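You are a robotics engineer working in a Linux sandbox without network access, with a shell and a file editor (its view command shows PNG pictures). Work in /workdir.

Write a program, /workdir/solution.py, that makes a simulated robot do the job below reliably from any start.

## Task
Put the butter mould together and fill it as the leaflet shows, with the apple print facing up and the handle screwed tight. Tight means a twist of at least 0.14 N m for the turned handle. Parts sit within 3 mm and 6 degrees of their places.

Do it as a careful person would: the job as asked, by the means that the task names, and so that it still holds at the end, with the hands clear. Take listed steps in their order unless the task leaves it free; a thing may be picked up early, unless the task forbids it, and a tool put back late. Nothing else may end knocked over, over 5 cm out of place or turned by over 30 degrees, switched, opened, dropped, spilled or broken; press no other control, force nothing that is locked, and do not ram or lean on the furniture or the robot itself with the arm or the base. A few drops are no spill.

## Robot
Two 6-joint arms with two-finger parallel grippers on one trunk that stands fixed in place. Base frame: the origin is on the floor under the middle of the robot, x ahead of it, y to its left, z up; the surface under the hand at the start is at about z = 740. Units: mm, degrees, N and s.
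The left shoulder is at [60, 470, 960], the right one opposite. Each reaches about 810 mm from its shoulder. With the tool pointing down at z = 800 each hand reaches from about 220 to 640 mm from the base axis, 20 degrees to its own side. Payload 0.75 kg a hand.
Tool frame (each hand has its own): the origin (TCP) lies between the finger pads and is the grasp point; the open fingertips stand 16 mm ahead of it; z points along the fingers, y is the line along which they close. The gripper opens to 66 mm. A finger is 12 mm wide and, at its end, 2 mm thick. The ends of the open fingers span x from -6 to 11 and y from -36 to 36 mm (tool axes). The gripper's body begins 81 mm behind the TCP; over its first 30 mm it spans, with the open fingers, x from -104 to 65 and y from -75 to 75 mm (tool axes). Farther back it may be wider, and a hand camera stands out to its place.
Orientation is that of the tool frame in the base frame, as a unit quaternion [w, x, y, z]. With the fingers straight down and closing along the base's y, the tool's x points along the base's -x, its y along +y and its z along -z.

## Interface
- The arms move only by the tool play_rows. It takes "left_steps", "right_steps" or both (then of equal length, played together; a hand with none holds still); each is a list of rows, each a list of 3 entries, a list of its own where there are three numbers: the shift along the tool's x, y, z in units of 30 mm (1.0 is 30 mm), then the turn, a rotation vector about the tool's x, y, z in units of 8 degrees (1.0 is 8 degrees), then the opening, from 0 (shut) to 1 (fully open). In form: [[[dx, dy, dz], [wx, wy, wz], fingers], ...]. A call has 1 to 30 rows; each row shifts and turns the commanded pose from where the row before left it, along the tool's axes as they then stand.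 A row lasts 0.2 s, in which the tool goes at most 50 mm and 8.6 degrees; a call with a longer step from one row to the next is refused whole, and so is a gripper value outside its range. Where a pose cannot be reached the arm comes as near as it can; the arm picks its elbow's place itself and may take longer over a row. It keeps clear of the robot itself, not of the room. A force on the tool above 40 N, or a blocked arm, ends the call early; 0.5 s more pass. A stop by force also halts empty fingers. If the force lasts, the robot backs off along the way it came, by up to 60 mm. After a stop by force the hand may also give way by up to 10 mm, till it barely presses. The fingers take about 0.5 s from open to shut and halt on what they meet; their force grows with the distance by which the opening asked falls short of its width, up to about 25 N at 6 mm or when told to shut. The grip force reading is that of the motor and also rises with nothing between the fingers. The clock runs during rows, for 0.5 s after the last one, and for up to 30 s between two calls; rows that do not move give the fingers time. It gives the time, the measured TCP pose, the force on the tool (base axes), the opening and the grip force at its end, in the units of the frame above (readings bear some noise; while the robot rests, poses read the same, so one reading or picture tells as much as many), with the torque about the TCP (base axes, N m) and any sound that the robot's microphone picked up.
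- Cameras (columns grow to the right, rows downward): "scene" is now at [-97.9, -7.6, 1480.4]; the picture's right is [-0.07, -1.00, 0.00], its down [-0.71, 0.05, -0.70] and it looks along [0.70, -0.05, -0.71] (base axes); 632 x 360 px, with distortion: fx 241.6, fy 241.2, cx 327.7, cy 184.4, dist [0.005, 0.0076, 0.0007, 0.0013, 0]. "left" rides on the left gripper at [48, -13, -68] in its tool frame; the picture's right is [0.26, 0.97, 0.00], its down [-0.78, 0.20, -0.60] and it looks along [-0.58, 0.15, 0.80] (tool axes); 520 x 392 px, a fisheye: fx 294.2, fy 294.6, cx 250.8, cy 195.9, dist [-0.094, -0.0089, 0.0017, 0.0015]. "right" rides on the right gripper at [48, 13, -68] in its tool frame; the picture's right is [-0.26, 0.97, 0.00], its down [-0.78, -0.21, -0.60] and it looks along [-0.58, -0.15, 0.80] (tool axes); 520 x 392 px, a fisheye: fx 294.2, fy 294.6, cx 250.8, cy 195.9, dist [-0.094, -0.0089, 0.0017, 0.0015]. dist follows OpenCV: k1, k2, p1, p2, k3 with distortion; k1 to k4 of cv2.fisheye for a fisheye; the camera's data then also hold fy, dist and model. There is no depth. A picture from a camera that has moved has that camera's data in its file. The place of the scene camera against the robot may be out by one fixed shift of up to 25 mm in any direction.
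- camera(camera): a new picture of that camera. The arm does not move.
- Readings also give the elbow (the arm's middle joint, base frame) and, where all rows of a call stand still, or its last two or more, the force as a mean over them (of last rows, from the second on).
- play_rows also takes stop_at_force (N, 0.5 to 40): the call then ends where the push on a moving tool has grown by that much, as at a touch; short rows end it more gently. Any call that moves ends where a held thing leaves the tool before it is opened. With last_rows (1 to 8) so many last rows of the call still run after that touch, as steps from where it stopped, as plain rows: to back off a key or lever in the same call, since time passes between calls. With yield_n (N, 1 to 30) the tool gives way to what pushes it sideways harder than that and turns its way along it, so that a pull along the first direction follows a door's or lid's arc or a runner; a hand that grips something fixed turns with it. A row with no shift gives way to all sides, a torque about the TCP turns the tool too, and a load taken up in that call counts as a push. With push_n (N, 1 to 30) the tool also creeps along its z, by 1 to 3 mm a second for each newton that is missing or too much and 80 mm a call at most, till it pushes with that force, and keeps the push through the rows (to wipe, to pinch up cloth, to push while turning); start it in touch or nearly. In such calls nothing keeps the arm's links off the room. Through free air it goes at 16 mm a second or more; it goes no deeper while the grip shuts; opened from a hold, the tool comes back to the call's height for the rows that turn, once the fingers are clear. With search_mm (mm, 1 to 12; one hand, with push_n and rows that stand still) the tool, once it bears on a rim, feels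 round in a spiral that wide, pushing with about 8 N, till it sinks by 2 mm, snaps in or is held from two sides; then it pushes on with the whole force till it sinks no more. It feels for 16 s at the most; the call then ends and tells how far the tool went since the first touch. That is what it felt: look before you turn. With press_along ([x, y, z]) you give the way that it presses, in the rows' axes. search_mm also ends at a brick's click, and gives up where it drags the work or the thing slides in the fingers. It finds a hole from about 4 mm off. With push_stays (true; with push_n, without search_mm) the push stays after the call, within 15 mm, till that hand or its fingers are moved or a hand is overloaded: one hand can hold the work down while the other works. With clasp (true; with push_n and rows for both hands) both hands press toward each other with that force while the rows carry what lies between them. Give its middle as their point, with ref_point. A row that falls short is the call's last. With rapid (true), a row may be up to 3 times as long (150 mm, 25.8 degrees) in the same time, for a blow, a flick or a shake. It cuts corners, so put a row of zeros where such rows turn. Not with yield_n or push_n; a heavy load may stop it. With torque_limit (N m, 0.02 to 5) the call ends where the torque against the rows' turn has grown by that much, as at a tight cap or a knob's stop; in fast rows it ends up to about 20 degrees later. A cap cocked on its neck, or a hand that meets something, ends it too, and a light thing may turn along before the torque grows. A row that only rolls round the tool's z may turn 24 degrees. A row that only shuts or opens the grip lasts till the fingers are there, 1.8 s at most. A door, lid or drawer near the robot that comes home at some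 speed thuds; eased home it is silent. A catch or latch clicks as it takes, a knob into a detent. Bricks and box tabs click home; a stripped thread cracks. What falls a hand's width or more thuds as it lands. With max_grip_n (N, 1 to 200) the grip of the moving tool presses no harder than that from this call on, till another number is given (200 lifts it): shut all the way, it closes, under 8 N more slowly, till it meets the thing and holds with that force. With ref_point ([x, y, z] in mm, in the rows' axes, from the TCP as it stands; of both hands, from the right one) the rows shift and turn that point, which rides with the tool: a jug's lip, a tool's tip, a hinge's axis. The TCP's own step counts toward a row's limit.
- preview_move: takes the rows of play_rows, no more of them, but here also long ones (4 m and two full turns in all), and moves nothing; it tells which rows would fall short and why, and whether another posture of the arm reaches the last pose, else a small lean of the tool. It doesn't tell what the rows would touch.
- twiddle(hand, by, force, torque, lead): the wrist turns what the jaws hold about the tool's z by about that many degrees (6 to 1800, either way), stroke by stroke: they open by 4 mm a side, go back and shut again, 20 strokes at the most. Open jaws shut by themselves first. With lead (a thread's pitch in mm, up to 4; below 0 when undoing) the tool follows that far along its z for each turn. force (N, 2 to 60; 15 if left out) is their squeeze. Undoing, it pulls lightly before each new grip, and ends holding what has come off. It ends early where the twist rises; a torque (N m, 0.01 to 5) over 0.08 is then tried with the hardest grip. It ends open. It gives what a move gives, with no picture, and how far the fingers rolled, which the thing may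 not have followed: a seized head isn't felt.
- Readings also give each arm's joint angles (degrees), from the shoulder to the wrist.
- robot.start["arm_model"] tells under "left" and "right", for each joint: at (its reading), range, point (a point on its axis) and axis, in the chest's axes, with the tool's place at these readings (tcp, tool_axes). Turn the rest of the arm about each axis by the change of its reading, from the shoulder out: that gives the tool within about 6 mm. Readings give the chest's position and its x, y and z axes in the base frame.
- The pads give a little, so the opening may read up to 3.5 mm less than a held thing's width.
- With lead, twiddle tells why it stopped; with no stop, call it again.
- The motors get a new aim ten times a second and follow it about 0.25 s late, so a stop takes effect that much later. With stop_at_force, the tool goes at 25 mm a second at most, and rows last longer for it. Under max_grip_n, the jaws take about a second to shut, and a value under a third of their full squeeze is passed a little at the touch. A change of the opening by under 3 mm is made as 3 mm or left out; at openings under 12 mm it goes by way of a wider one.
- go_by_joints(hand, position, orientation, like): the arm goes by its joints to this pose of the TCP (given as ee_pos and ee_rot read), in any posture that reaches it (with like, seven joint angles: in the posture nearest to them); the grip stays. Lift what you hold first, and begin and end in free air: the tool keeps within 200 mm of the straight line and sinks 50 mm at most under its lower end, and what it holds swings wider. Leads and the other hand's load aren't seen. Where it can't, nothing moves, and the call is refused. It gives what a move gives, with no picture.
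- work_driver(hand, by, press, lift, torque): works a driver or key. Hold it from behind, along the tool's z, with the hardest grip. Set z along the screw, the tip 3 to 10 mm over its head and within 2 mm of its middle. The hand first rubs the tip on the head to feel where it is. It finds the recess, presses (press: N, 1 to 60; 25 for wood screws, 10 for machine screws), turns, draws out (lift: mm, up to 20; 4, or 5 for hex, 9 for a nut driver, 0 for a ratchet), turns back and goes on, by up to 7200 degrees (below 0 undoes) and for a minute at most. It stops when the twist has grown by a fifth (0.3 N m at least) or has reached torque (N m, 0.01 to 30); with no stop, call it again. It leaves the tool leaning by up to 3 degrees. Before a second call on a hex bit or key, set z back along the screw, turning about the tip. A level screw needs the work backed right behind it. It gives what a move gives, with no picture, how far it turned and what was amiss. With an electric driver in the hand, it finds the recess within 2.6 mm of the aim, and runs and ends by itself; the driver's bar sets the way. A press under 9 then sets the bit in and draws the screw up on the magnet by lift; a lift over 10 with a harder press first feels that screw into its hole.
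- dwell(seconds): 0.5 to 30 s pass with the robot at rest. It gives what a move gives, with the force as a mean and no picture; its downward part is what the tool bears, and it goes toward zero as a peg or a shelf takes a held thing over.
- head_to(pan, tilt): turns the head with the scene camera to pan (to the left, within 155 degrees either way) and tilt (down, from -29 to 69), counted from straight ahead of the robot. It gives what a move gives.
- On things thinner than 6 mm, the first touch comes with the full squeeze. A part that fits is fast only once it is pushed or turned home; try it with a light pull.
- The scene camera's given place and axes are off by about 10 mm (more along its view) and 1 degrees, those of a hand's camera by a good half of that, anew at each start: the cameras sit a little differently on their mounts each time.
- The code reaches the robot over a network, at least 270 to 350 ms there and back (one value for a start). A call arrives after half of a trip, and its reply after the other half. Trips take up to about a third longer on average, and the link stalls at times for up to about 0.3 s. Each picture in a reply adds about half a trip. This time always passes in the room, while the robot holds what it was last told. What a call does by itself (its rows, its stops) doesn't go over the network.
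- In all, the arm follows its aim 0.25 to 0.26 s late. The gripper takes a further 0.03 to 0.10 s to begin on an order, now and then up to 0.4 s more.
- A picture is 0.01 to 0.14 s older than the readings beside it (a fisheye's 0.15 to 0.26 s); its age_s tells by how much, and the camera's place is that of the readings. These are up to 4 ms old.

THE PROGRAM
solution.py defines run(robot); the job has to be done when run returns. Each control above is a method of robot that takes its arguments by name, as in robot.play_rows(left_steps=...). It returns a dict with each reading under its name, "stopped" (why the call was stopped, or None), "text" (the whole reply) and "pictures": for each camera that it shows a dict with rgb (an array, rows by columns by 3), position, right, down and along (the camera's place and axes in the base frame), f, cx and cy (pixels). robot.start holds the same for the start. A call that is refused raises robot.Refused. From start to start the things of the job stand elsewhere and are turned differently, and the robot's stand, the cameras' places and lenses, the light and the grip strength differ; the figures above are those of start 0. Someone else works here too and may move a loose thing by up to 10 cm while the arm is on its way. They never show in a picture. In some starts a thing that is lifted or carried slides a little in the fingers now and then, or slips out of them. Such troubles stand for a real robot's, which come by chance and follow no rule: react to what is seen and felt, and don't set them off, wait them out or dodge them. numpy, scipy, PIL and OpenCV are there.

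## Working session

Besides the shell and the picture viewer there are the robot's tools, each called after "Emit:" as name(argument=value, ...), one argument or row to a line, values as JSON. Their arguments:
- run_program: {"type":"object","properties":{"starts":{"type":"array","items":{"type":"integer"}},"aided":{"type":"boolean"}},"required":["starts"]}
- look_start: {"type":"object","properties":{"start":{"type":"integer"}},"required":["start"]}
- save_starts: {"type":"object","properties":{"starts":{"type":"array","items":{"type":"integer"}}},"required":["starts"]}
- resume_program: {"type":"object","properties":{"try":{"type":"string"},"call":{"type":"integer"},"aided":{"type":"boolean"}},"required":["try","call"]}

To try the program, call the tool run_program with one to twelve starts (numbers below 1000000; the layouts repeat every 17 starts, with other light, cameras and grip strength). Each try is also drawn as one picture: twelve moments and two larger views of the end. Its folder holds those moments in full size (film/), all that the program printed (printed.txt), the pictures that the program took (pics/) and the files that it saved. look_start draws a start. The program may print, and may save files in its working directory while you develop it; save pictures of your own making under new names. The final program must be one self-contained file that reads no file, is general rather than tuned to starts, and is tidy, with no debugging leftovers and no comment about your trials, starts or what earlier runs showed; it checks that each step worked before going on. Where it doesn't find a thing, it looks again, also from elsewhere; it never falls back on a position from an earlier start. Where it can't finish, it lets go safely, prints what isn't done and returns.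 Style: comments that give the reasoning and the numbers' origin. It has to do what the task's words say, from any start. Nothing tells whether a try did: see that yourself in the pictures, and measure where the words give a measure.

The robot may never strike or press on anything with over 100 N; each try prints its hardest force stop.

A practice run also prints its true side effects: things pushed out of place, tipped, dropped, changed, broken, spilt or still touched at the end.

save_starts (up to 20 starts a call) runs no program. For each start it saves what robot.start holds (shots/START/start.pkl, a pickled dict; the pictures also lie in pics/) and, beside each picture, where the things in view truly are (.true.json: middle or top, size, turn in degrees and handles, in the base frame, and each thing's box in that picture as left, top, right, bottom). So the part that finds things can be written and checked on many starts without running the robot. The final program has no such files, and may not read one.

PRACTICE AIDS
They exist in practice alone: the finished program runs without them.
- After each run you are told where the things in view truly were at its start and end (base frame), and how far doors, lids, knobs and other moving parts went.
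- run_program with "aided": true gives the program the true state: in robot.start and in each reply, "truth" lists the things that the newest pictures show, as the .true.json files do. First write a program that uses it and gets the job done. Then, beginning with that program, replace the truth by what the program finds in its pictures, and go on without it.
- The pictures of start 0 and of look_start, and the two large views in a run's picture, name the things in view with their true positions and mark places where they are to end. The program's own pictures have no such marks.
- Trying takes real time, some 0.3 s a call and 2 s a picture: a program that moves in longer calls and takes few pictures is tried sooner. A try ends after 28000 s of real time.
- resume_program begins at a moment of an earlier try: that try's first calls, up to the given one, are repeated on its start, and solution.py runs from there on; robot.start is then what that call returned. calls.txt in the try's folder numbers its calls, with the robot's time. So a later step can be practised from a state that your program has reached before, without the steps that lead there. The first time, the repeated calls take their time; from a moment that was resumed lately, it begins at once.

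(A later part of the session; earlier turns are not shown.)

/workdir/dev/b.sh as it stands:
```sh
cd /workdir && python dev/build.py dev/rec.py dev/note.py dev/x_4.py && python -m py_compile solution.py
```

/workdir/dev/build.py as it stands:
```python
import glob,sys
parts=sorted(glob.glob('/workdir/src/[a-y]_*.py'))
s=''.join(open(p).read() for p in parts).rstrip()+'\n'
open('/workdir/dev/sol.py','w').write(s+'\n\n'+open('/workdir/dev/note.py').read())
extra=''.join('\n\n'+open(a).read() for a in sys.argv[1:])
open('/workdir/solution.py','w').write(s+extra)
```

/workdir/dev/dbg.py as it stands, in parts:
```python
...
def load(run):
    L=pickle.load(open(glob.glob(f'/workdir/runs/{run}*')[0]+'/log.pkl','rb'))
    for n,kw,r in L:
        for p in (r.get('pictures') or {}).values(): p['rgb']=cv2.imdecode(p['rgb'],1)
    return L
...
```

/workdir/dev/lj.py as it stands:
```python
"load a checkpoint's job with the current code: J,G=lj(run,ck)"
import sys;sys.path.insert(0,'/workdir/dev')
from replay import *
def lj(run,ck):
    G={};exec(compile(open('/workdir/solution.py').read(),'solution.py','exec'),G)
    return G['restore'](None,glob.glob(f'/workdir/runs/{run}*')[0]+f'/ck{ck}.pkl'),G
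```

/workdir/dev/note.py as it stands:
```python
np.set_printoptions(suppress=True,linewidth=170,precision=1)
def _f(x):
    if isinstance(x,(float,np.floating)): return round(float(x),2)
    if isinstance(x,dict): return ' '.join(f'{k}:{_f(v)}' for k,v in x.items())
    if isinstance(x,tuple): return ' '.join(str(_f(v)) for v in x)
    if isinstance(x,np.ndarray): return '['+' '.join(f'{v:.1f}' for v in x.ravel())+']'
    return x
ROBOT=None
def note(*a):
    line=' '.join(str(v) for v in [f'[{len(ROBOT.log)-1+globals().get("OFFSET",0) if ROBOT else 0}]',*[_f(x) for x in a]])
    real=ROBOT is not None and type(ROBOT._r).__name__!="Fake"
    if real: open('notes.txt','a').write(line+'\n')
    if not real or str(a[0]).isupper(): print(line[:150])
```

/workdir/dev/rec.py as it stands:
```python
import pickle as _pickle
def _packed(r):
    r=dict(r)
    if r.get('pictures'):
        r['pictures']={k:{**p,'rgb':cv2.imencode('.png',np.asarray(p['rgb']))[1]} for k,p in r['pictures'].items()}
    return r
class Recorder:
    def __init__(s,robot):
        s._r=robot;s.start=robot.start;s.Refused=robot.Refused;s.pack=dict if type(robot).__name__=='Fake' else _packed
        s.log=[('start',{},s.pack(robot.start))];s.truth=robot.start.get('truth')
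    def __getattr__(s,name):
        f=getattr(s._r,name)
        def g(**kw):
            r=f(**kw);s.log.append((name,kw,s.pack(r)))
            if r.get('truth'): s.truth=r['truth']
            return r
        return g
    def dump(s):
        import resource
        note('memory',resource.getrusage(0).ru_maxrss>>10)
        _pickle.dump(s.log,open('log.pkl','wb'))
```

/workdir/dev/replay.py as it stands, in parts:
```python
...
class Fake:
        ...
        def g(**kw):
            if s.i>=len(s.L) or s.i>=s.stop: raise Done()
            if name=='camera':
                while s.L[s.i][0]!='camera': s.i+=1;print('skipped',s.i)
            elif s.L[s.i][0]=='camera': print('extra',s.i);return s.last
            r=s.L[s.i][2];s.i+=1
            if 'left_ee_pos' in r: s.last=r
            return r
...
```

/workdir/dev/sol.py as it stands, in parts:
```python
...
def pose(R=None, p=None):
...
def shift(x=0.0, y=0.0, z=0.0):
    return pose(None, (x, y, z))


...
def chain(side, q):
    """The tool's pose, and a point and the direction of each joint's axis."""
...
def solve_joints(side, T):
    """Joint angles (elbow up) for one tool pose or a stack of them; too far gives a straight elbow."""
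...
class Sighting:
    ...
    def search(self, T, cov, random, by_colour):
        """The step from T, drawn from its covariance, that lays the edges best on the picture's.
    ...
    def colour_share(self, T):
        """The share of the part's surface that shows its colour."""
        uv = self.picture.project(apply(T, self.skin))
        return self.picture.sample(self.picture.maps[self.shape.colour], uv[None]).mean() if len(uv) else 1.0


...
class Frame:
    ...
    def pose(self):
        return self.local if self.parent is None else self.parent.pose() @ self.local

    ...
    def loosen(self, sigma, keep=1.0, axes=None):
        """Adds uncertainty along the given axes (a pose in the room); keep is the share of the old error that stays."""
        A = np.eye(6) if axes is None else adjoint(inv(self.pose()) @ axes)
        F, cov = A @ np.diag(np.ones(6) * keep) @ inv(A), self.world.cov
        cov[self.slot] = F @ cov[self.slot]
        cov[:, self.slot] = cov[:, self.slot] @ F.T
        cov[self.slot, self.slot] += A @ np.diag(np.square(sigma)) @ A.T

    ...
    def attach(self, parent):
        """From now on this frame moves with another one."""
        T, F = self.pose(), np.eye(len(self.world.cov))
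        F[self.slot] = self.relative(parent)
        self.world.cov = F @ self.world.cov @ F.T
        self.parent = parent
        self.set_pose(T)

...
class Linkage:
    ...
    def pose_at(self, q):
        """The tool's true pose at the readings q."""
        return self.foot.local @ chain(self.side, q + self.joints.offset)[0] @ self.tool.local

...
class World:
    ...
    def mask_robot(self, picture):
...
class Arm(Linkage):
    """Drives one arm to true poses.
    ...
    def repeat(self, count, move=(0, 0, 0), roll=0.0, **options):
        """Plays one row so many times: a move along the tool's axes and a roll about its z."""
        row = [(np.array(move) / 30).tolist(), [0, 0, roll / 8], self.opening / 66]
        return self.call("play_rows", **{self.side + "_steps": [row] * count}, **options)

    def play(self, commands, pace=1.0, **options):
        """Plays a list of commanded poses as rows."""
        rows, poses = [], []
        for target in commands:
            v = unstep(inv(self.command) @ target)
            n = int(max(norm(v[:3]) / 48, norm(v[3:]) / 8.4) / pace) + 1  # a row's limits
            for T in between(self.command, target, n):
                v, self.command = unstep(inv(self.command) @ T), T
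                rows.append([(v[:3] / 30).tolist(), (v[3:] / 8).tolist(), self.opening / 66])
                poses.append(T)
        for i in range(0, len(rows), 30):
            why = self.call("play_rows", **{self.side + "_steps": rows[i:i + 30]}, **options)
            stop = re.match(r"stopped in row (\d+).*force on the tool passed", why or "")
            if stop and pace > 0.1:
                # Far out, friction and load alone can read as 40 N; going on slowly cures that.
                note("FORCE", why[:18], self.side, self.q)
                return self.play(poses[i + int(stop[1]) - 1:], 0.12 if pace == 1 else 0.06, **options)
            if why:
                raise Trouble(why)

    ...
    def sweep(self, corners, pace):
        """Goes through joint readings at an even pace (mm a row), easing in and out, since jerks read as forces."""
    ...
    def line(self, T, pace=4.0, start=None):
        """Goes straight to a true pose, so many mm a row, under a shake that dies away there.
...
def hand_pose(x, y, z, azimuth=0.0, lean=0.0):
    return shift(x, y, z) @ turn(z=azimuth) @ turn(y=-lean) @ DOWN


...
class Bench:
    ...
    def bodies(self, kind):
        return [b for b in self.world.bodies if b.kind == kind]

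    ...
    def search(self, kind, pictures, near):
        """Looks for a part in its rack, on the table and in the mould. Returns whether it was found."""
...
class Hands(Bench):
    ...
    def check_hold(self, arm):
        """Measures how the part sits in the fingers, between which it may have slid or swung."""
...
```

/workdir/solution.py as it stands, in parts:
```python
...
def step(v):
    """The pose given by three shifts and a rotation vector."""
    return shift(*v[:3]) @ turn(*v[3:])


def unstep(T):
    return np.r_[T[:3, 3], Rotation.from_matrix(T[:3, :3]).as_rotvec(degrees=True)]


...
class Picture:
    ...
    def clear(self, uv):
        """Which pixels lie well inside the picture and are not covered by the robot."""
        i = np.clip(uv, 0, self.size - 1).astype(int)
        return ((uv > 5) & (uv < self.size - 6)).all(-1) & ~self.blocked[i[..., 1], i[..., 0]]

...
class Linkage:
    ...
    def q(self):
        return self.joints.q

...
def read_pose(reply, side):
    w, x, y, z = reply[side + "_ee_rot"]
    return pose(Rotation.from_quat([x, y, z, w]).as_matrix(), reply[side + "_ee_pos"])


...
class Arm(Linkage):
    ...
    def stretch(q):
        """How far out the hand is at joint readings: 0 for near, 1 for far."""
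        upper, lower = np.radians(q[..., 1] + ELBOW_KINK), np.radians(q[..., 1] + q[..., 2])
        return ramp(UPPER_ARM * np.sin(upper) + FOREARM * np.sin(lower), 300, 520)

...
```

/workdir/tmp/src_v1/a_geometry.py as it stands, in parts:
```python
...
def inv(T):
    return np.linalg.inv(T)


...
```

```bash
cd /workdir; tail -n 20 runs/056*/band.txt
```

```text
==> runs/056_start173/band.txt <==
l near band/nom [0.3, 1.1, 1.6, 1.1, 1.5, 0.1] | 0.8 0.3 | 0.5 0.7 | 0.5 0.5
l mid band/nom [0.4, 0.8, 0.5, 1.0, -0.2, 0.5] | 0.7 1.0 | 0.7 0.8 | 0.7 0.6
l hov band/nom [-0.1, 0.7, 0.3, 0.8, 0.1, 0.6] | 0.6 0.8 | 0.8 1.1 | 1.2 1.4
l far band/nom [0.7, 1.2, 1.6, 0.2, 1.9, 1.4] | 1.0 2.9 | 0.6 2.3 | 0.9 1.7
r near band/nom [0.3, 1.0, 1.3, 0.8, 1.1, 1.0] | 0.8 0.8 | 0.4 0.5 | 0.6 0.1
r mid band/nom [0.3, 1.0, 0.8, 0.4, 0.2, 0.7] | 1.0 1.3 | 0.8 0.9 | 0.8 0.7
r hov band/nom [1.0, 1.2, 1.4, 0.2, 1.5, 0.6] | 0.8 2.4 | 0.9 1.9 | 0.7 1.2
r far band/nom [0.1, 1.4, 1.8, 0.9, 1.7, 0.5] | 0.9 3.7 | 0.9 2.3 | 0.9 3.1

==> runs/056_start200/band.txt <==
l near band/nom [0.7, 1.0, 0.8, 0.8, 0.8, 0.8] | 0.8 1.2 | 0.8 0.5 | 0.8 0.6
l mid band/nom [0.5, 1.0, 1.1, 0.1, 1.0, 0.9] | 0.9 1.6 | 1.0 0.8 | 1.2 0.7
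l hov band/nom [0.1, 1.4, 2.0, 0.6, 1.8, 0.5] | 0.8 3.2 | 0.9 0.8 | 0.9 0.9
l far band/nom [0.6, 1.1, 1.2, 0.3, 1.2, 0.5] | 0.6 2.7 | 1.2 4.1 | 0.8 3.3
r near band/nom [1.1, 0.9, 0.8, 1.4, 0.8, 0.8] | 0.6 1.1 | 0.4 0.6 | 0.6 1.4
r mid band/nom [1.7, 1.1, 1.1, 0.8, 1.4, 0.9] | 0.8 1.4 | 0.6 0.9 | 1.1 0.5
r hov band/nom [0.9, 1.4, 2.1, 1.2, 1.9, 0.5] | 0.7 1.2 | 0.9 1.8 | 1.1 1.5
r far band/nom [0.6, 1.1, 0.8, 1.0, 0.7, 1.3] | 0.6 3.6 | 0.8 0.8 | 1.3 3.3
```

```bash
cd /workdir; sh dev/b.sh; cd dev; python - <<'E'
import glob,os,numpy as np
G={};exec(compile(open('/workdir/solution.py').read(),'solution.py','exec'),G)
M=G['Arm'].MOST_BIAS;allb=[]
for r in sorted(glob.glob('/workdir/runs/04[457]*')+glob.glob('/workdir/runs/05[25]*')):
    B=[];out=[]
    for f in sorted(glob.glob(r+'/ck*.pkl'),key=lambda f:int(f.split('ck')[-1][:-4])):
        J=G['restore'](None,f)
        for a in J.arms:
            if not a.parked:
                allb.append(np.r_[a.bias,a.q])
                if (np.abs(a.bias)/M).max()>0.9: out.append(f"{f.split('ck')[-1][:-4]}{a.side[0]}:j{(np.abs(a.bias)/M).argmax()}{a.bias[(np.abs(a.bias)/M).argmax()]:+.1f}")
    if out: print(r[14:],len(out),out[:9])
allb=np.array(allb);print(len(allb));print(np.percentile(allb[:,:6],[1,5,25,50,75,95,99],axis=0))
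E
awk '$1>=262 && $1<=305' ../runs/054_start200/calls.txt | awk '{printf "%s %.1f %s; ", $1, $2-p, substr($4,1,1); p=$2}'
```

```text
044_start90 1 ['472r:j2+2.6']
045_start151 1 ['551r:j2+2.7']
045_start99 1 ['80l:j3-2.2']
047_start147 6 ['295r:j2+2.6', '429r:j2+2.7', '467r:j2+2.6', '558r:j2+2.8', '576r:j2+2.8', '592r:j2+2.8']
052_start173 2 ['467r:j2-2.7', '496r:j2-2.6']
855
[[-0.5 -1.4 -1.4 -1.3 -1.6 -0.9]
 [-0.4 -1.  -1.  -0.8 -0.9 -0.6]
 [-0.1 -0.3 -0.3 -0.1 -0.4 -0.2]
 [-0.   0.   0.   0.2 -0.1 -0. ]
 [ 0.1  0.3  0.4  0.5  0.2  0.2]
 [ 0.3  0.7  1.5  1.   0.6  0.5]
 [ 0.5  0.9  2.5  1.3  1.1  0.9]]
262 910.3 p; 263 3.7 p; 264 6.9 p; 265 1.6 p; 266 5.9 p; 267 0.3 c; 268 7.8 p; 269 0.3 c; 270 4.7 p; 271 3.6 p; 272 0.4 c; 273 6.0 p; 274 3.9 p; 275 3.7 p; 276 3.6 p; 277 1.7 p; 278 5.1 p; 279 0.3 c; 280 6.5 p; 281 0.4 c; 282 6.0 p; 283 3.7 p; 284 3.8 p; 285 0.3 c; 286 5.5 p; 287 3.7 p; 288 3.7 p; 289 3.6 p; 290 0.4 c; 291 6.2 p; 292 4.9 p; 293 4.7 p; 294 4.8 p; 295 4.9 p; 296 4.1 p; 297 0.4 c; 298 3.7 p; 299 5.9 p; 300 0.4 c; 301 5.8 p; 302 0.3 c; 303 4.8 p; 304 3.7 p; 305 0.3 c; 
```

```bash
cd /workdir/dev; ls -la ../runs/*/log.pkl | awk '{print $5, $9}' | tail -12; python - <<'E'
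import glob,os,numpy as np
G={};exec(compile(open('/workdir/solution.py').read(),'solution.py','exec'),G)
for r in ('047_start147','045_start151','044_start90','052_start173','055_start200'):
    out=[]
    for f in sorted(glob.glob('/workdir/runs/'+r+'/ck*.pkl'),key=lambda f:int(f.split('ck')[-1][:-4])):
        J=G['restore'](None,f);a=J.arms[1]
        d=(G['chain'](a.side,a.q)[0]-a.command)[:3,3]
        if not a.parked: out.append(f"{f.split('ck')[-1][:-4]}:{a.bias[2]:+.1f}@{a.q[2]:.0f}")
        else: out.append(f"{f.split('ck')[-1][:-4]}:P{d.round().astype(int)}")
    print(r,' '.join(out))
E
```

```text
40564967 ../runs/045_start142/log.pkl
39865668 ../runs/045_start143/log.pkl
40341942 ../runs/045_start98/log.pkl
40192773 ../runs/045_start99/log.pkl
1298034 ../runs/046_start151/log.pkl
38808969 ../runs/047_start149/log.pkl
39103550 ../runs/047_start150/log.pkl
24890866 ../runs/050_start164/log.pkl
19668014 ../runs/051_start164/log.pkl
38314971 ../runs/052_start167/log.pkl
52985205 ../runs/055_start200/log.pkl
39696741 ../runs/055_start204/log.pkl
047_start147 60:P[ 1  4 -5] 79:P[ 1  4 -4] 107:P[ 1  4 -4] 149:P[ 1  4 -4] 196:P[ 1  4 -4] 240:+1.0@91 295:+2.6@50 326:+1.6@65 429:+2.7@44 467:+2.6@51 499:P[-1  6  5] 523:+0.5@109 547:+2.5@51 558:+2.8@49 576:+2.8@49 592:+2.8@49 611:+0.5@51
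045_start151 93:P[ 2  1 -6] 111:+0.2@119 131:P[ 0  3 -6] 159:P[ 0  3 -5] 184:P[ 0  3 -5] 209:P[ 0  3 -5] 234:P[ 0  3 -5] 281:P[ 0  3 -5] 315:+0.5@104 348:+1.3@65 374:+1.0@94 402:+2.3@58 432:+1.6@70 457:P[ 1  5 -5] 482:+0.6@104 510:+1.5@68 524:+1.9@69 537:+2.0@69 551:+2.7@69 573:+0.5@70
044_start90 60:P[ 1  4 -3] 79:P[ 0  3 -2] 97:P[ 0  3 -2] 128:P[ 0  3 -2] 158:P[ 0  3 -2] 188:P[ 0  3 -2] 223:+1.0@84 254:+0.8@99 287:+0.3@102 315:+2.4@60 339:+1.2@87 370:+1.5@76 400:P[ 1  6 -4] 420:+1.5@98 446:+2.2@72 459:+2.3@71 472:+2.6@71 485:+2.5@72 505:+0.1@72
052_start173 60:P[-2  0 -2] 81:P[-2  0 -1] 94:P[-2  0 -1] 120:P[-2  0 -1] 149:P[-2  0 -1] 179:P[-2  0 -1] 218:-0.8@96 241:P[-4  0 -3] 271:-1.0@98 299:-1.2@62 327:-1.7@77 362:-2.1@68 393:P[-3 -1 -5] 412:-1.1@76 431:-0.2@80 455:-2.5@65 467:-2.7@63 481:-2.4@65 496:-2.6@65 514:-0.6@65
055_start200 60:P[ 0  1 -5] 78:+0.1@111 119:P[ 1  4 -5] 140:P[ 1  4 -5] 168:P[ 1  4 -5] 199:P[ 1  4 -5] 227:P[ 1  4 -5] 243:+1.2@68 284:+0.8@61 315:+0.6@81 347:+0.9@56 376:+0.1@82 402:+1.0@53 433:+1.0@69 462:P[ 3  5 -4] 482:+1.0@81 500:+1.6@93 526:+1.6@68 537:+1.7@66 550:+2.0@66 562:+1.7@66 583:-0.1@66
```

```bash
cd /workdir; grep -h FORCE runs/0[3-5]*/notes.txt /dev/null -H | sed 's/runs.//; s/.notes.txt//; s/stopped in row//' | awk '{k=$1; sub(/:.*/,"",k); if(!(k in s)){s[k]=1; print}}' | cut -c1-110
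python - <<'E'
import glob,re,numpy as np
H=[];E=[];A=[]
for f in sorted(glob.glob('/workdir/runs/0[45]*/notes.txt')):
    L=open(f).read().split('\n');on=False;h=[]
    for l in L:
        if re.search(r'plan handle [\d.]+ ',l): on=True;h=[]
        if 'nearer handle' in l: on=False
        if on and '] hold' in l: h.append(float(l.split()[2]))
        if on and '] end [' in l: E.append(float(l.split('[')[2].split()[2]))
        if on and 'seated handle' in l: on=False;H.append(min(h))
print(len(H),np.sort(H)[:20],np.percentile(H,50));print(np.sort(E)[[0,5,len(E)//2]],np.sort(E)[-15:])
E
cat > dev/x_anch.py <<'E'
def run(robot):
    W=World();A=[Arm(W,robot,s) for s in('left','right')]
    def cmd(a,path): a.play([chain(a.side,q)[0] for q in path])
    park=lambda a,k:a.sweep([solve_joints(a.side,hand_pose(260,k*640,1000,k*40,0))],25)
    for a,k in zip(A,(1,-1)): park(a,k)
    for a,k in zip(A,(1,-1)):
        q0=np.array([-58*k,40,53.5,-1.2*k,84,0]);a.sweep([q0],25);line=a.side[0]
        for t in range(3):
            E=[a.line(a.pose_at(q0)) for _ in range(5)]
            line+=' '+str(np.mean(E,0).round(1).tolist())
            for way in (2,-2):
                why=a.repeat(6,way*a.command[2,:3],stop_at_force=0.5)
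                if why: line+=f' {way}:{why[11:17]}{"*" if not a.adrift else ""}';break
                a.command=a.command@shift(*6*way*a.command[2,:3])
        open('anch.txt','a').write(line+'\n')
        park(a,k)
E
python dev/build.py dev/note.py dev/x_anch.py
```

```text
031_start19:[91] FORCE  5 ( right [54.4 65.8 43.1 -36.1 47.7 63.6]
034_start27:[92] FORCE  5 ( left [-30.9 58.9 52.8 -33.0 59.0 80.1]
034_start30:[90] FORCE  9 ( left [-47.1 53.9 63.0 35.0 42.6 -63.0]
036_start44:[89] FORCE  7 ( left [-30.8 56.6 52.8 -31.7 61.7 77.2]
037_start47:[108] FORCE  8 ( left [-46.1 56.5 57.4 26.6 48.4 -54.7]
037_start48:[92] FORCED print [34.8 -2.7 34.1 0.2 1.1 -10.7]
037_start49:[148] FORCED print [-10.8 57.5 52.5 -0.9 0.2 23.1]
037_start50:[106] FORCED print [-54.0 -17.2 52.0 0.5 -0.3 14.5]
038_start52:[199] FORCE  3 ( right [19.5 67.6 16.9 32.8 85.3 101.9]
038_start59:[475] FORCE  10  left [-14.6 30.3 91.2 8.2 46.2 65.3]
040_start72:[119] FORCED side [-13.1 2.1 62.8 -0.4 0.8 -34.2]
040_start77:[141] FORCED side [41.0 -10.1 68.6 1.1 0.1 -7.6]
040_start79:[166] FORCED side [18.2 -12.6 73.5 1.3 0.6 -32.1]
040_start80:[142] FORCED side [-0.8 4.2 51.6 -0.4 -0.3 -4.5]
040_start82:[129] FORCED side [-17.7 2.9 72.6 0.3 1.7 23.5]
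040_start86:[119] FORCED side [-40.2 19.5 62.7 0.3 -0.6 -6.1]
043_start64:[89] FORCE  5 ( left [-47.2 54.1 62.7 34.5 43.4 -62.5]
043_start81:[108] FORCE  10  left [-47.0 53.9 64.1 34.3 41.8 -62.5]
045_start98:[108] FORCE  9 ( left [-47.1 53.1 63.2 34.8 42.6 -62.6]
047_start149:[115] FORCE  9 ( left [-47.0 53.1 63.1 34.1 42.3 -61.8]
055_start200:[94] FORCE  8 ( left [-47.1 53.7 62.8 35.0 42.4 -62.9]
60 [0.64 0.64 0.69 0.69 0.69 0.7  0.72 0.73 0.73 0.73 0.73 0.73 0.73 0.73
 0.73 0.74 0.74 0.75 0.75 0.75] 0.77
[0.2 0.5 1.2] [1.7 1.8 1.9 1.9 2.1 2.1 2.2 2.2 2.2 2.3 2.3 2.3 2.4 2.5 9.6]
```

Emit:
run_program(
  starts=[200,173],
)

```text
start 200: the program ran to its end; ended at 169 s after 47 calls; force stops 0; side effects: none; picture: runs/057_start200/film.png
truly, at the start (base frame, mm): mould base middle [568.0, 59.0, 756.0], turned -6.0 degrees; apple print board middle [356.0, 81.0, 746.0], turned -175.0 degrees; grooved side middle [507.0, 331.0, 786.0], turned -94.0 degrees; end board middle [556.0, -173.0, 781.0], turned 24.0 degrees; mould clamp middle [419.0, -312.0, 759.0], turned 78.0 degrees; grooved side middle [562.0, 327.0, 786.0], turned 86.0 degrees; end board middle [604.0, -152.0, 781.0], turned 24.0 degrees; mould clamp middle [600.0, -285.0, 759.0], turned 19.0 degrees; butter block middle [281.0, -69.0, 762.0], turned -110.0 degrees; pressing board middle [402.0, 342.0, 755.0], turned 74.0 degrees; turned handle middle [520.0, -305.0, 757.0], turned -138.0 degrees; butter slate middle [445.0, -170.0, 743.0], turned -90.0 degrees; short rack middle [580.0, -163.0, 750.0], turned -66.0 degrees
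truly, at the end (base frame, mm): mould base middle [568.0, 59.0, 756.0], turned -6.0 degrees; apple print board middle [356.0, 81.0, 746.0], turned -175.0 degrees; grooved side middle [507.0, 331.0, 786.0], turned -94.0 degrees; end board middle [556.0, -173.0, 781.0], turned 24.0 degrees; mould clamp middle [419.0, -312.0, 759.0], turned 78.0 degrees; grooved side middle [562.0, 327.0, 786.0], turned 86.0 degrees; end board middle [604.0, -152.0, 781.0], turned 24.0 degrees; mould clamp middle [600.0, -285.0, 759.0], turned 19.0 degrees; butter block middle [281.0, -69.0, 762.0], turned -110.0 degrees; pressing board middle [402.0, 342.0, 755.0], turned 74.0 degrees; turned handle middle [520.0, -305.0, 757.0], turned -138.0 degrees

start 173: the program ran to its end; ended at 166 s after 46 calls; force stops 0; side effects: none; picture: runs/057_start173/film.png
truly, at the start (base frame, mm): mould base middle [370.0, 253.0, 756.0], turned 21.0 degrees; apple print board middle [551.0, 85.0, 746.0], turned 37.0 degrees; grooved side middle [554.0, 326.0, 786.0], turned -89.0 degrees; end board middle [535.0, -19.0, 781.0], turned -11.0 degrees; mould clamp middle [526.0, -262.0, 759.0], turned 173.0 degrees; grooved side middle [610.0, 327.0, 786.0], turned 91.0 degrees; end board middle [586.0, -29.0, 781.0], turned -11.0 degrees; mould clamp middle [605.0, -275.0, 759.0], turned -13.0 degrees; butter block middle [455.0, -332.0, 762.0], turned 89.0 degrees; pressing board middle [483.0, 482.0, 755.0], turned 104.0 degrees; turned handle middle [608.0, -121.0, 757.0], turned 170.0 degrees; short rack middle [560.0, -24.0, 750.0], turned -101.0 degrees; long rack middle [582.0, 327.0, 750.0], turned -89.0 degrees; butter slate middle [445.0, -170.0,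 743.0], turned -90.0 degrees
truly, at the end (base frame, mm): mould base middle [370.0, 253.0, 756.0], turned 21.0 degrees; apple print board middle [551.0, 85.0, 746.0], turned 37.0 degrees; grooved side middle [554.0, 326.0, 786.0], turned -89.0 degrees; end board middle [535.0, -19.0, 781.0], turned -11.0 degrees; mould clamp middle [526.0, -262.0, 759.0], turned 173.0 degrees; grooved side middle [610.0, 327.0, 786.0], turned 91.0 degrees; end board middle [586.0, -29.0, 781.0], turned -11.0 degrees; mould clamp middle [605.0, -275.0, 759.0], turned -13.0 degrees; butter block middle [455.0, -332.0, 762.0], turned 89.0 degrees; pressing board middle [483.0, 482.0, 755.0], turned 104.0 degrees; turned handle middle [608.0, -121.0, 757.0], turned 170.0 degrees
```

```bash
cd /workdir; tail -n 20 runs/057*/anch.txt
```

```text
==> runs/057_start173/anch.txt <==
l [-0.0, 0.3, -0.1, -0.3, -0.2, -0.0] 2:row 3  [-0.1, 0.8, -0.8, 0.1, 0.6, -0.1] 2:row 2  [-0.1, 0.7, -0.4, -0.1, 0.4, 0.2] 2:row 2 
r [-0.4, -0.3, -1.3, 0.8, 0.5, -0.1] 2:row 2  [0.0, 0.8, -0.7, -0.0, 0.6, -0.1] 2:row 3  [-0.0, 0.7, -0.5, 0.1, 0.7, -0.1] 2:row 2 

==> runs/057_start200/anch.txt <==
l [-0.0, 0.4, 0.1, 0.0, -0.2, -0.1] 2:row 1  [-0.0, 0.4, -0.3, 0.1, 0.5, 0.2] 2:row 2  [0.1, 0.7, -1.0, -0.2, 1.0, 0.2] 2:row 4 
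r [0.2, 0.2, -0.5, -0.0, 0.1, 0.1] 2:row 2  [-0.1, 0.8, -0.3, 0.1, 0.2, -0.3] 2:row 2  [0.2, 0.7, -0.5, -0.1, 0.5, 0.1] 2:row 2 
```

```bash
cd /workdir; sh dev/b.sh; cd dev; cat > dr.py <<'E'
import sys,glob,pickle,numpy as np,re
import matplotlib;matplotlib.use('Agg')
E
python -c "import matplotlib" 2>&1; cat > dr.py <<'E'
import sys,glob,pickle,numpy as np,re
G={};exec(compile(open('/workdir/solution.py').read(),'solution.py','exec'),G);globals().update({k:G[k] for k in 'step unstep read_pose solve_joints chain Arm inv'.split()})
def track(run,side):
    L=pickle.load(open(glob.glob(f'/workdir/runs/{run}*/log.pkl')[0],'rb'))
    C=read_pose(L[0][2],side);out=[]
    for i,(n,kw,r) in enumerate(L):
        rows=kw.get(side+'_steps')
        if not rows: continue
        for a,b,_ in rows: C=C@step(np.r_[np.array(a)*30,np.array(b)*8])
        M=read_pose(r,side)
        if r['stopped'] or 'push_n' in kw: C=M;out.append((i,None,r['stopped']));continue
        last=np.array([np.r_[a,b] for a,b,_ in rows[-6:]])
        if len(rows)>=14 and (last[-1]*last[-3]).sum()<0:
            q=solve_joints(side,C);q=q-Arm.stretch(q)*Arm.SAG_FAR;D=chain(side,q)[0]
            out.append((i,np.r_[(M-D)[:3,3],unstep(G['pose'](M[:3,:3]@D[:3,:3].T))[3:]],M[:3,3]))
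    return out
if __name__=='__main__':
  for run in sys.argv[1:]:
    for side in('right',):
        print(run,side);buf=[]
        def flush():
            if buf: print(' ',buf[0][0],buf[-1][0],len(buf),np.median([b[1] for b in buf],0),np.median([b[2] for b in buf],0).round())
            buf.clear()
        for o in track(run,side):
            if o[1] is None: flush();print('  stop',o[0],str(o[2])[25:70]);continue
            if buf and np.linalg.norm((o[2]-buf[-1][2])[:2])>60: flush()
            buf.append(o)
        flush()
E
python dr.py 055_start200 052_start167; python - <<'E'
import pickle,glob
for f in glob.glob('/workdir/runs/*/log.pkl'):
    try: L=pickle.load(open(f,'rb'))
    except Exception: continue
    x=[r for n,kw,r in L if 'stop_at_force' in kw]
    if x: print(f,x[0]['stopped']);break
E
```

```text
Traceback (most recent call last):
  File "<string>", line 1, in <module>
    import matplotlib
ModuleNotFoundError: No module named 'matplotlib'
055_start200 right
  63 69 5 [ 1.8  0.7  1.8  0.1 -0.3 -0. ] [282. -69. 809.]
  73 77 4 [ 0.7  0.8  0.4  0.2 -0.   0. ] [ 309. -198.  792.]
  232 250 11 [ 0.9  3.7 -0.4  0.3  0.3  0.1] [ 559. -179.  836.]
  254 294 24 [ 0.9  2.   0.9 -0.   0.1  0.1] [389. -35. 890.]
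  299 314 12 [ 0.9  1.2  2.1  0.  -0.1  0. ] [275. -34. 884.]
  318 324 5 [0.3 2.3 0.4 0.2 0.3 0.1] [ 517. -184.  837.]
  329 346 14 [0.9 1.5 1.5 0.1 0.  0.2] [388. -36. 888.]
  350 360 9 [0.6 3.9 0.8 0.5 0.3 0.1] [ 597. -275.  796.]
  365 375 7 [ 0.5  0.4  0.7  0.  -0.2  0.4] [259. -48. 876.]
  379 384 4 [-0.6  3.2 -1.   0.4  0.4  0.2] [ 406. -311.  800.]
  388 401 10 [0.4 1.9 0.4 0.1 0.2 0.3] [406. -45. 874.]
  405 411 5 [0.7 3.6 1.3 0.3 0.2 0.1] [ 307. -198.  808.]
  416 432 12 [ 1.1  1.5 -2.  -0.3  0.2  0.1] [328. -34. 873.]
  467 474 6 [ 2.   6.  -0.2  0.6  0.4  0.2] [ 528. -298.  797.]
  478 510 16 [ 2.1  6.9 -2.2  0.8  0.3  0.1] [ 550. -404.  794.]
  515 570 21 [ 3.2  4.3  0.3  0.  -0.3  0.1] [333. -34. 887.]
  stop 572 hand): the torque grew by the amount asked; t
  stop 576 and): the torque grew by the amount asked; th
  581 582 2 [ 0.8 -0.5  2.4  0.4 -0.2 -0.1] [329. -38. 914.]
052_start167 right
  188 196 4 [-0.2  0.6 -0.6  0.1  0.4 -0.2] [ 676. -224.  826.]
  200 216 13 [ 0.6 -0.5  1.1 -0.3 -0.3 -0. ] [372. -30. 889.]
  220 229 8 [-0.6  0.6 -1.4 -0.   0.4 -0.1] [ 633. -188.  841.]
  234 251 14 [ 0.1 -0.1 -0.8 -0.3 -0.4 -0.1] [263.  11. 893.]
  255 263 7 [-1.8  1.9  0.6  0.5  0.1 -0.1] [ 571. -331.  800.]
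  267 280 10 [-0.6  0.1  0.4 -0.2 -0.3 -0.1] [385. -40. 870.]
  284 289 4 [-1.   1.9  0.8  0.1 -0.3 -0.2] [ 298. -160.  803.]
  293 304 8 [-0.7  0.7 -1.  -0.2 -0.6 -0. ] [241.   1. 876.]
  308 314 5 [-1.7  1.7  1.2  0.1 -0.2 -0.1] [ 472. -185.  818.]
  318 328 7 [-0.9 -0.  -3.4 -0.5 -0.5 -0.2] [312.  -5. 874.]
  364 388 14 [-2.1  3.2  0.2  0.6 -0.3 -0.2] [ 432. -422.  782.]
  393 453 26 [-0.5  0.1  1.5 -0.1 -0.5 -0. ] [316.  -8. 884.]
  stop 455 hand): the torque grew by the amount asked; t
  464 464 1 [ 0.4  0.8  3.5  0.6 -0.3  0.1] [314.  -9. 909.]
/workdir/runs/031_start23/log.pkl stopped in row 2 (left hand): the force on the tool changed by as much as was asked; the commanded pose now lies on the row's line, as far along as the tool got
```

```bash
cd /workdir/dev; python - <<'E'
import pickle,glob,collections,re,numpy as np
from dr import *
c=collections.Counter()
for f in sorted(glob.glob('/workdir/runs/0[45]*/log.pkl')):
    try: L=pickle.load(open(f,'rb'))
    except Exception: continue
    for n,kw,r in L:
        if n=='play_rows':
            for k in r: c[k[:60]]+=1
print([(k,v) for k,v in c.items() if v<max(c.values())],max(c.values()))
L=pickle.load(open('/workdir/runs/055_start200/log.pkl','rb'))
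for i in list(range(430,440))+list(range(458,469)):
    n,kw,r=L[i]
    if n=='play_rows': print(i,list(kw)[0][0],len(list(kw.values())[0]),r['clock'],r['right_ee_pos'],r['right_joint angles'])
# per-visit mismatch at the mould over the run
for f in sorted(glob.glob('/workdir/runs/0[45]*/log.pkl')):
    run=f.split('/')[-2]
    try: o=track(run,'right')
    except Exception: continue
    k=[j for j,x in enumerate(o) if x[1] is None];o=o[:k[0]] if k else o
    o=[x for x in o if abs(x[2][1])<100 and x[2][0]<430 and x[2][2]>860]
    if len(o)>60: print(run,*[np.median([x[1][:3] for x in o[len(o)*j//5:len(o)*(j+1)//5]],0) for j in range(5)])
E
```

```text
[("left joints allow a turn about the tool's z of", 2150), ("right joints allow a turn about the tool's z of", 3671), ('left_mean force', 713), ('right_mean force', 713), ('the left tool went since the first touch', 12), ('stopped in row 5 (left hand)', 14), ('stopped in row 19 (right hand)', 9), ('stopped in row 7 (left hand)', 1), ('stopped in row 4 (right hand)', 4), ('the right tool went since the first touch', 1), ('stopped in row 5 (right hand)', 1), ('stopped in row 22 (right hand)', 2), ('stopped in row 17 (right hand)', 1), ('stops so far', 1012), ('stopped in row 9 (left hand)', 2), ('stopped in row 4 (left hand)', 2), ('stopped in row 21 (right hand)', 1), ('stopped in row 10 (left hand)', 1), ('stopped in row 20 (right hand)', 1), ('stopped in row 11 (right hand)', 1), ('stopped in row 18 (right hand)', 2), ('stopped in row 3 (right hand)', 1), ('stopped in row 8 (left hand)', 1), ('stopped in row 14 (left hand)', 1), ('stopped in row 22 (left hand)', 1), ('stopped in row 13 (left hand)', 1), ('stopped in row 24 (left hand)', 1), ('stopped in row 15 (left hand)', 1)] 5820
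431 r 3 1430.5 [327.7, -34.8, 847.4] [58.1, 38.5, 0.0, 73.2, 0.8, 68.7, -121.1]
432 r 25 1436.3 [327.9, -34.9, 891.9] [58.1, 35.5, 0.0, 69.5, 0.8, 75.4, -121.2]
434 r 30 1444.0 [392.7, -526.7, 987.9] [-10.9, -1.8, 0.0, 106.2, 2.1, 76.6, -27.5]
435 r 12 1447.2 [285.8, -615.6, 992.8] [-34.6, -14.8, 0.0, 118.9, 2.4, 77.0, 6.3]
436 l 17 1451.5 [284.8, -615.7, 992.4] [-34.6, -14.8, 0.0, 119.0, 2.4, 77.0, 6.3]
438 l 16 1456.3 [284.3, -615.5, 992.3] [-34.7, -14.9, 0.0, 119.0, 2.4, 77.1, 6.3]
439 l 14 1460.0 [284.1, -614.9, 992.4] [-34.7, -14.9, 0.0, 119.1, 2.4, 77.1, 6.3]
458 l 17 1527.6 [282.7, -615.2, 993.5] [-34.8, -15.3, 0.0, 119.2, 2.3, 77.2, 6.3]
460 l 3 1531.1 [282.7, -615.2, 993.5] [-34.8, -15.3, 0.0, 119.2, 2.3, 77.2, 6.3]
461 l 25 1537.0 [282.6, -615.2, 993.6] [-34.8, -15.3, 0.0, 119.2, 2.3, 77.2, 6.3]
463 l 30 1545.7 [282.6, -615.2, 993.6] [-34.8, -15.3, 0.0, 119.2, 2.3, 77.2, 6.3]
464 l 3 1547.1 [282.6, -615.2, 993.6] [-34.8, -15.3, 0.0, 119.2, 2.3, 77.2, 6.3]
465 r 18 1551.6 [527.5, -292.6, 809.0] [19.7, 38.4, 0.0, 81.5, 3.0, 58.2, -20.2]
467 r 17 1556.6 [528.6, -295.3, 799.9] [19.5, 39.4, 0.0, 81.7, 2.9, 57.1, -20.3]
468 r 15 1560.5 [527.6, -297.6, 799.1] [19.5, 39.4, 0.0, 81.9, 2.3, 57.2, -20.0]
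043_start61 [-1.7 -0.2  3.2] [-2.2  0.2  4.7] [-3.5  0.8  4.7] [-4.9 -0.1  4.7] [-6.3  1.3  3.3]
043_start65 [1.4 0.3 1.5] [2.  0.  1.4] [ 1.5 -1.8  0.6] [ 2.6 -1.5 -0.8] [ 4.3 -2.8 -0. ]
044_start89 [ 0.6 -0.8  3. ] [1.3 0.8 3.7] [2.2 0.2 1.8] [1.9 1.  3.3] [2.1 3.2 4. ]
045_start142 [ 3.4 -2.   1.6] [ 3.3 -2.5  2.6] [ 3.  -4.   0.2] [ 2.4 -4.1  4. ] [ 3.  -3.8  5.2]
052_start167 [ 0.5 -0.4  0.8] [-0.1 -0.1 -0.6] [-0.8 -0.1 -1.7] [-1.3 -0.1  0.4] [0.1 0.6 2. ]
055_start200 [0.7 1.7 0.4] [1.  1.4 1.4] [0.5 1.1 0.6] [ 1.3  2.1 -0.7] [3.1 4.7 0.3]
055_start204 [ 0.1 -0.2 -0.7] [ 1.3 -0.3 -1.5] [ 0.6 -0.3 -3.4] [ 2.1  0.1 -5.7] [ 2.6  0.4 -5.3]
```

```bash
cd /workdir/dev; sed -i 's/^def track(run,side):/def track(run,side,f=lambda a,b:np.r_[np.array(a)*30,np.array(b)*8],g=lambda C:C):/; s/for a,b,_ in rows: C=C@step(np.r_\[np.array(a)\*30,np.array(b)\*8\])/for a,b,_ in rows: C=C@step(f(a,b))\n        C=g(C)/' dr.py; python - <<'E'
from dr import *
from scipy.spatial.transform import Rotation as R
def rq(n,m):
    return lambda C:G['pose'](R.from_quat(R.from_matrix(C[:3,:3]).as_quat().round(n)).as_matrix(),C[:3,3].round(m))
ex=lambda a,b:np.r_[np.array(a)*30,np.array(b)*8]
H={'exact':(ex,),'r3':(lambda a,b:ex(np.round(a,3),np.round(b,3)),),'r2':(lambda a,b:ex(np.round(a,2),np.round(b,2)),),
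'mm1':(lambda a,b:ex(a,b).round(1),),'mm2':(lambda a,b:ex(a,b).round(2),),'q3':(ex,rq(3,1)),'q4':(ex,rq(4,1))}
for run in ('043_start61','043_start65','055_start204','055_start200'):
  for name,h in H.items():
    o=track(run,'right',*h)
    k=[j for j,x in enumerate(o) if x[1] is None];o=o[:k[0]] if k else o
    o=[x for x in o if abs(x[2][1])<100 and x[2][0]<430 and x[2][2]>860]
    print(run,name,*[np.median([x[1] for x in o[len(o)*j//3:len(o)*(j+1)//3]],0) for j in range(3)])
E
```

```text
043_start61 exact [-1.8 -0.2  4.   0.2 -0.5  0.1] [-3.6  0.4  4.4  0.1 -0.2  0.1] [-5.6  1.   3.4  0.4 -0.3  0.2]
043_start61 r3 [-1.9 -0.7  3.4  0.2 -0.5  0.1] [-3.5  0.1  2.7  0.1 -0.2 -0. ] [-5.3  0.3  1.7  0.4 -0.3  0.3]
043_start61 r2 [ 2.9  5.3  6.5  0.3 -0.3 -1.3] [-4.7 -0.9  4.9  0.2 -1.1 -1.7] [-3.9  1.   7.8  1.3 -0.5 -0.9]
043_start61 mm1 [ 8.5 -2.7 -9.4 -2.2 -1.6 -0.9] [  4.4  -5.6 -10.   -2.3  -2.3   0. ] [ 6.2 -4.1 -7.4 -2.4 -2.8  1.1]
043_start61 mm2 [-2.3  0.3  4.2  0.2 -0.4  0.1] [-4.4  1.1  4.3 -0.1 -0.2  0. ] [-5.9  1.7  3.3  0.2 -0.4  0.1]
043_start61 q3 [-1.3  0.1  3.3  0.2 -0.6  0. ] [-2.8  0.2  3.6 -0.2 -0.5 -0.3] [-4.6  0.9  5.6  0.4 -0.7 -0.1]
043_start61 q4 [-1.8 -0.1  3.9  0.2 -0.4  0.1] [-3.7  0.4  4.3  0.1 -0.1  0. ] [-5.7  1.3  3.4  0.4 -0.3  0.1]
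043_start65 exact [ 1.5  0.1  1.5 -0.4 -0.7 -0. ] [ 1.7 -1.6  0.3 -0.4 -0.7 -0.2] [ 3.6 -2.1 -0.  -0.3 -0.8 -0.2]
043_start65 r3 [ 1.9 -0.1  1.8 -0.4 -0.7 -0. ] [ 2.8 -2.   0.4 -0.5 -0.6 -0.2] [ 4.7 -2.4  0.5 -0.4 -0.8 -0.2]
043_start65 r2 [ 4.1  1.5  0.8 -0.2 -0.5 -0.4] [-2.  -0.4  4.5 -0.1 -1.7 -1.2] [-1.8  1.6 10.1  0.3 -2.3 -0.2]
043_start65 mm1 [-1.3 -4.8  4.3 -0.2 -0.8  0.4] [-2.2 -5.3  3.7  0.1 -2.2  1.6] [-4.3 -5.7  6.4  0.4 -2.7  3.2]
043_start65 mm2 [ 0.7 -0.2  1.3 -0.5 -0.6  0.1] [ 1.2 -1.8  0.1 -0.5 -0.6  0.1] [ 2.2 -2.5  0.4 -0.4 -0.7  0.1]
043_start65 q3 [ 0.6 -0.6 -0.7 -0.7 -0.7  0. ] [ 0.9 -2.8 -0.9 -0.9 -0.6 -0.3] [ 2.9 -3.5 -1.5 -0.7 -0.7 -0.4]
043_start65 q4 [ 1.6 -0.   1.3 -0.4 -0.7 -0.1] [ 1.8 -1.9  0.4 -0.4 -0.7 -0.2] [ 3.8 -2.4  0.3 -0.3 -0.9 -0.2]
055_start204 exact [ 0.7 -0.3 -1.  -0.4 -0.3 -0.1] [ 0.7 -0.4 -3.8 -0.7 -0.2 -0.2] [ 2.4  0.5 -5.3 -0.7 -0.2 -0.1]
055_start204 r3 [ 0.5 -0.3 -0.9 -0.4 -0.4 -0.1] [ 0.6 -0.6 -3.2 -0.7 -0.3 -0.2] [ 2.1  0.2 -4.5 -0.8 -0.4  0.2]
055_start204 r2 [ 4.3 -8.1  2.6 -0.1  0.1  1.3] [ 7.5 -8.  11.7  0.4  2.   0.9] [  4.5 -14.3  20.9   0.8   2.7   3.6]
055_start204 mm1 [-3.3 -1.2 -7.9 -1.8 -1.8  0.6] [  0.1  -0.3 -13.5  -3.4  -0.7   0.1] [ -7.   -0.7 -14.7  -3.9   0.8   1.5]
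055_start204 mm2 [ 0.3 -0.4 -0.6 -0.5 -0.3  0. ] [ 0.3 -0.4 -4.  -0.6 -0.2 -0. ] [ 1.6  0.3 -4.4 -0.4 -0.3  0. ]
055_start204 q3 [-0.3 -2.2 -1.7 -0.4 -0.4  0.5] [ 0.6 -2.8 -4.5 -0.3 -0.1  0.2] [ 2.2 -2.  -3.9 -0.4  0.3  0.4]
055_start204 q4 [ 1.1 -0.2 -0.7 -0.4 -0.3 -0.2] [ 1.1 -0.4 -3.5 -0.6 -0.2 -0.3] [ 2.7  0.3 -5.  -0.7 -0.3 -0.1]
055_start200 exact [ 0.8  1.4  1.1  0.  -0.   0. ] [0.5 1.3 0.6 0.  0.1 0.2] [ 2.9  3.9  0.1  0.  -0.2  0.1]
055_start200 r3 [ 0.9  1.5  1.2 -0.1 -0.1 -0.1] [ 0.3  1.2  1.  -0.  -0.1  0.1] [ 3.2  3.3  1.4 -0.1 -0.4 -0. ]
055_start200 r2 [ 2.   1.2 -5.9 -1.3 -0.2  0.3] [ 0.3  2.5 -5.3 -2.1  0.4 -0.7] [10.2  3.4 -1.6 -1.1  0.3 -0.5]
055_start200 mm1 [ 8.9 -0.7  1.8  0.5 -0.3 -0.7] [ 7.4 -2.2  3.9  0.3 -0.6  0.4] [ 8.7 -2.   5.3  0.2 -3.9  0.3]
055_start200 mm2 [ 1.1  1.6  1.2  0.   0.  -0. ] [1.2 1.8 0.9 0.1 0.1 0.1] [ 3.5  4.8  0.8  0.1 -0.   0. ]
055_start200 q3 [ 0.8  0.8  0.9 -0.3 -0.3  0.3] [ 1.   0.8  0.8 -0.6 -0.3  0.2] [ 4.1  5.  -1.  -0.6 -0.9 -0.5]
055_start200 q4 [ 1.   1.4  1.  -0.  -0.   0. ] [ 0.6  1.2  0.7 -0.   0.1  0.2] [ 3.3  3.5  0.1  0.  -0.2  0.1]
```

```bash
cd /workdir/dev; grep -n "plan handle" ../runs/055_start204/notes.txt; cat > hh.py <<'E'
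import glob,json,cv2,numpy as np,sys
from lj import *
ck=[int(l.split(']')[0][1:]) for l in open('/workdir/runs/055_start204/notes.txt') if 'plan handle' in l][-1]
J,G=lj('055_start204',ck);a=J.arms[1];W=J.world;h=J.bodies('handle')[0]
W.bodies=[h];g=G['SCREWING_GRIPS'][0]
h.attach(a.tool);h.local=np.linalg.inv(g.after);h.loosen([1,.5,1,1,1.5,1],0,a.pose());a.held,a.grip,a.width=h,g,32
S=G['Sighting'];r0=S.refine;buf=[]
def refine(s,T,cov,x):
    r=r0(s,T,cov,x);buf.append('%d:%.2f/%.2f'%(len(s.points),r[3],s.colour_share(T@G['step'](r[0]))));return r
S.refine=refine
for n in (504,507,511,514,518,522,534,543,554):
    f=f'/workdir/runs/054_start204/pics/{n}_right';d=json.load(open(f+'.json'));d['rgb']=cv2.imread(f+'.png')[...,::-1]
    def pic():
        p=G['Picture'](d,a.gains,a);W.mask_robot(p);return p
    a.picture=pic;buf.clear()
    try: J.check_hold(a)
    except G['Trouble'] as e: print(e)
    print(n,buf[:6])
E
python hh.py
```

```text
250:[382] plan handle inf None
260:[405] plan handle inf None
270:[421] plan handle 0.0 right [0.0 0.0 29.5 0.0 180.0 0.0] 0
[0] hold 0.87 [0.1 0.2 0.5 0.4 0.9 -0.0]
504 ['71:0.87/0.90', '77:0.84/0.90', '74:0.84/0.90', '71:0.87/0.90', '76:0.84/0.90', '74:0.84/0.90']
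[0] hold 0.82 [-0.0 0.2 0.5 0.4 1.0 -0.0]
507 ['71:0.78/1.00', '71:0.82/1.00', '72:0.82/1.00', '71:0.79/1.00', '75:0.76/1.00', '74:0.79/1.00']
[0] hold 0.78 [-0.2 0.2 1.0 0.5 1.0 -0.0]
511 ['71:0.78/1.00', '72:0.78/1.00', '71:0.78/1.00', '71:0.75/1.00', '71:0.78/1.00', '72:0.78/1.00']
[0] hold 0.82 [-0.3 0.1 1.2 0.5 1.1 -0.0]
514 ['70:0.82/1.00', '72:0.67/1.00', '72:0.79/1.00', '70:0.82/1.00', '67:0.45/1.00', '75:0.69/1.00']
[0] hold 0.0 [-0.3 0.1 1.2 0.5 1.1 -0.0]
the handle is not seen in the hand
518 ['70:0.48/1.00', '70:0.38/1.00', '73:0.46/1.00', '70:0.49/1.00', '86:0.23/0.98', '71:0.45/1.00']
[0] hold 0.65 [-0.1 0.1 1.5 0.5 0.6 -0.0]
522 ['70:0.65/0.99', '73:0.65/0.99', '71:0.65/0.99', '70:0.62/0.99', '76:0.59/0.99', '74:0.59/0.99']
[0] hold 0.79 [0.2 0.1 3.7 1.0 -0.1 -0.0]
534 ['70:0.45/1.00', '74:0.63/1.00', '74:0.63/1.00', '70:0.55/1.00', '75:0.76/1.00', '75:0.70/1.00']
[0] hold 0.78 [-0.9 0.2 6.3 0.8 1.4 -0.0]
543 ['73:0.52/0.93', '72:0.49/0.93', '72:0.47/0.93', '73:0.45/0.93', '71:0.78/0.93', '71:0.75/0.93']
[0] hold 0.67 [0.1 0.2 6.3 0.6 4.3 0.0]
554 ['68:0.50/1.00', '69:0.59/1.00', '68:0.60/1.00', '68:0.62/1.00', '70:0.59/1.00', '70:0.65/1.00']
```

```bash
cd /workdir/dev; python - <<'E'
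import cv2,numpy as np
ims=[cv2.rotate(cv2.imread(f'/workdir/runs/054_start204/pics/{n}_right.png'),cv2.ROTATE_180)[110:280,195:365] for n in (514,518)]
ims=[cv2.resize(np.uint8(255*(i/255)**0.6),None,fx=3,fy=3,interpolation=cv2.INTER_CUBIC) for i in ims]
ims.append(np.uint8(np.clip(128+3*(ims[1].astype(int)-ims[0]),0,255)))
cv2.imwrite('/workdir/tmp/a.png',np.hstack(ims))
E
```

```text
(no output)
```

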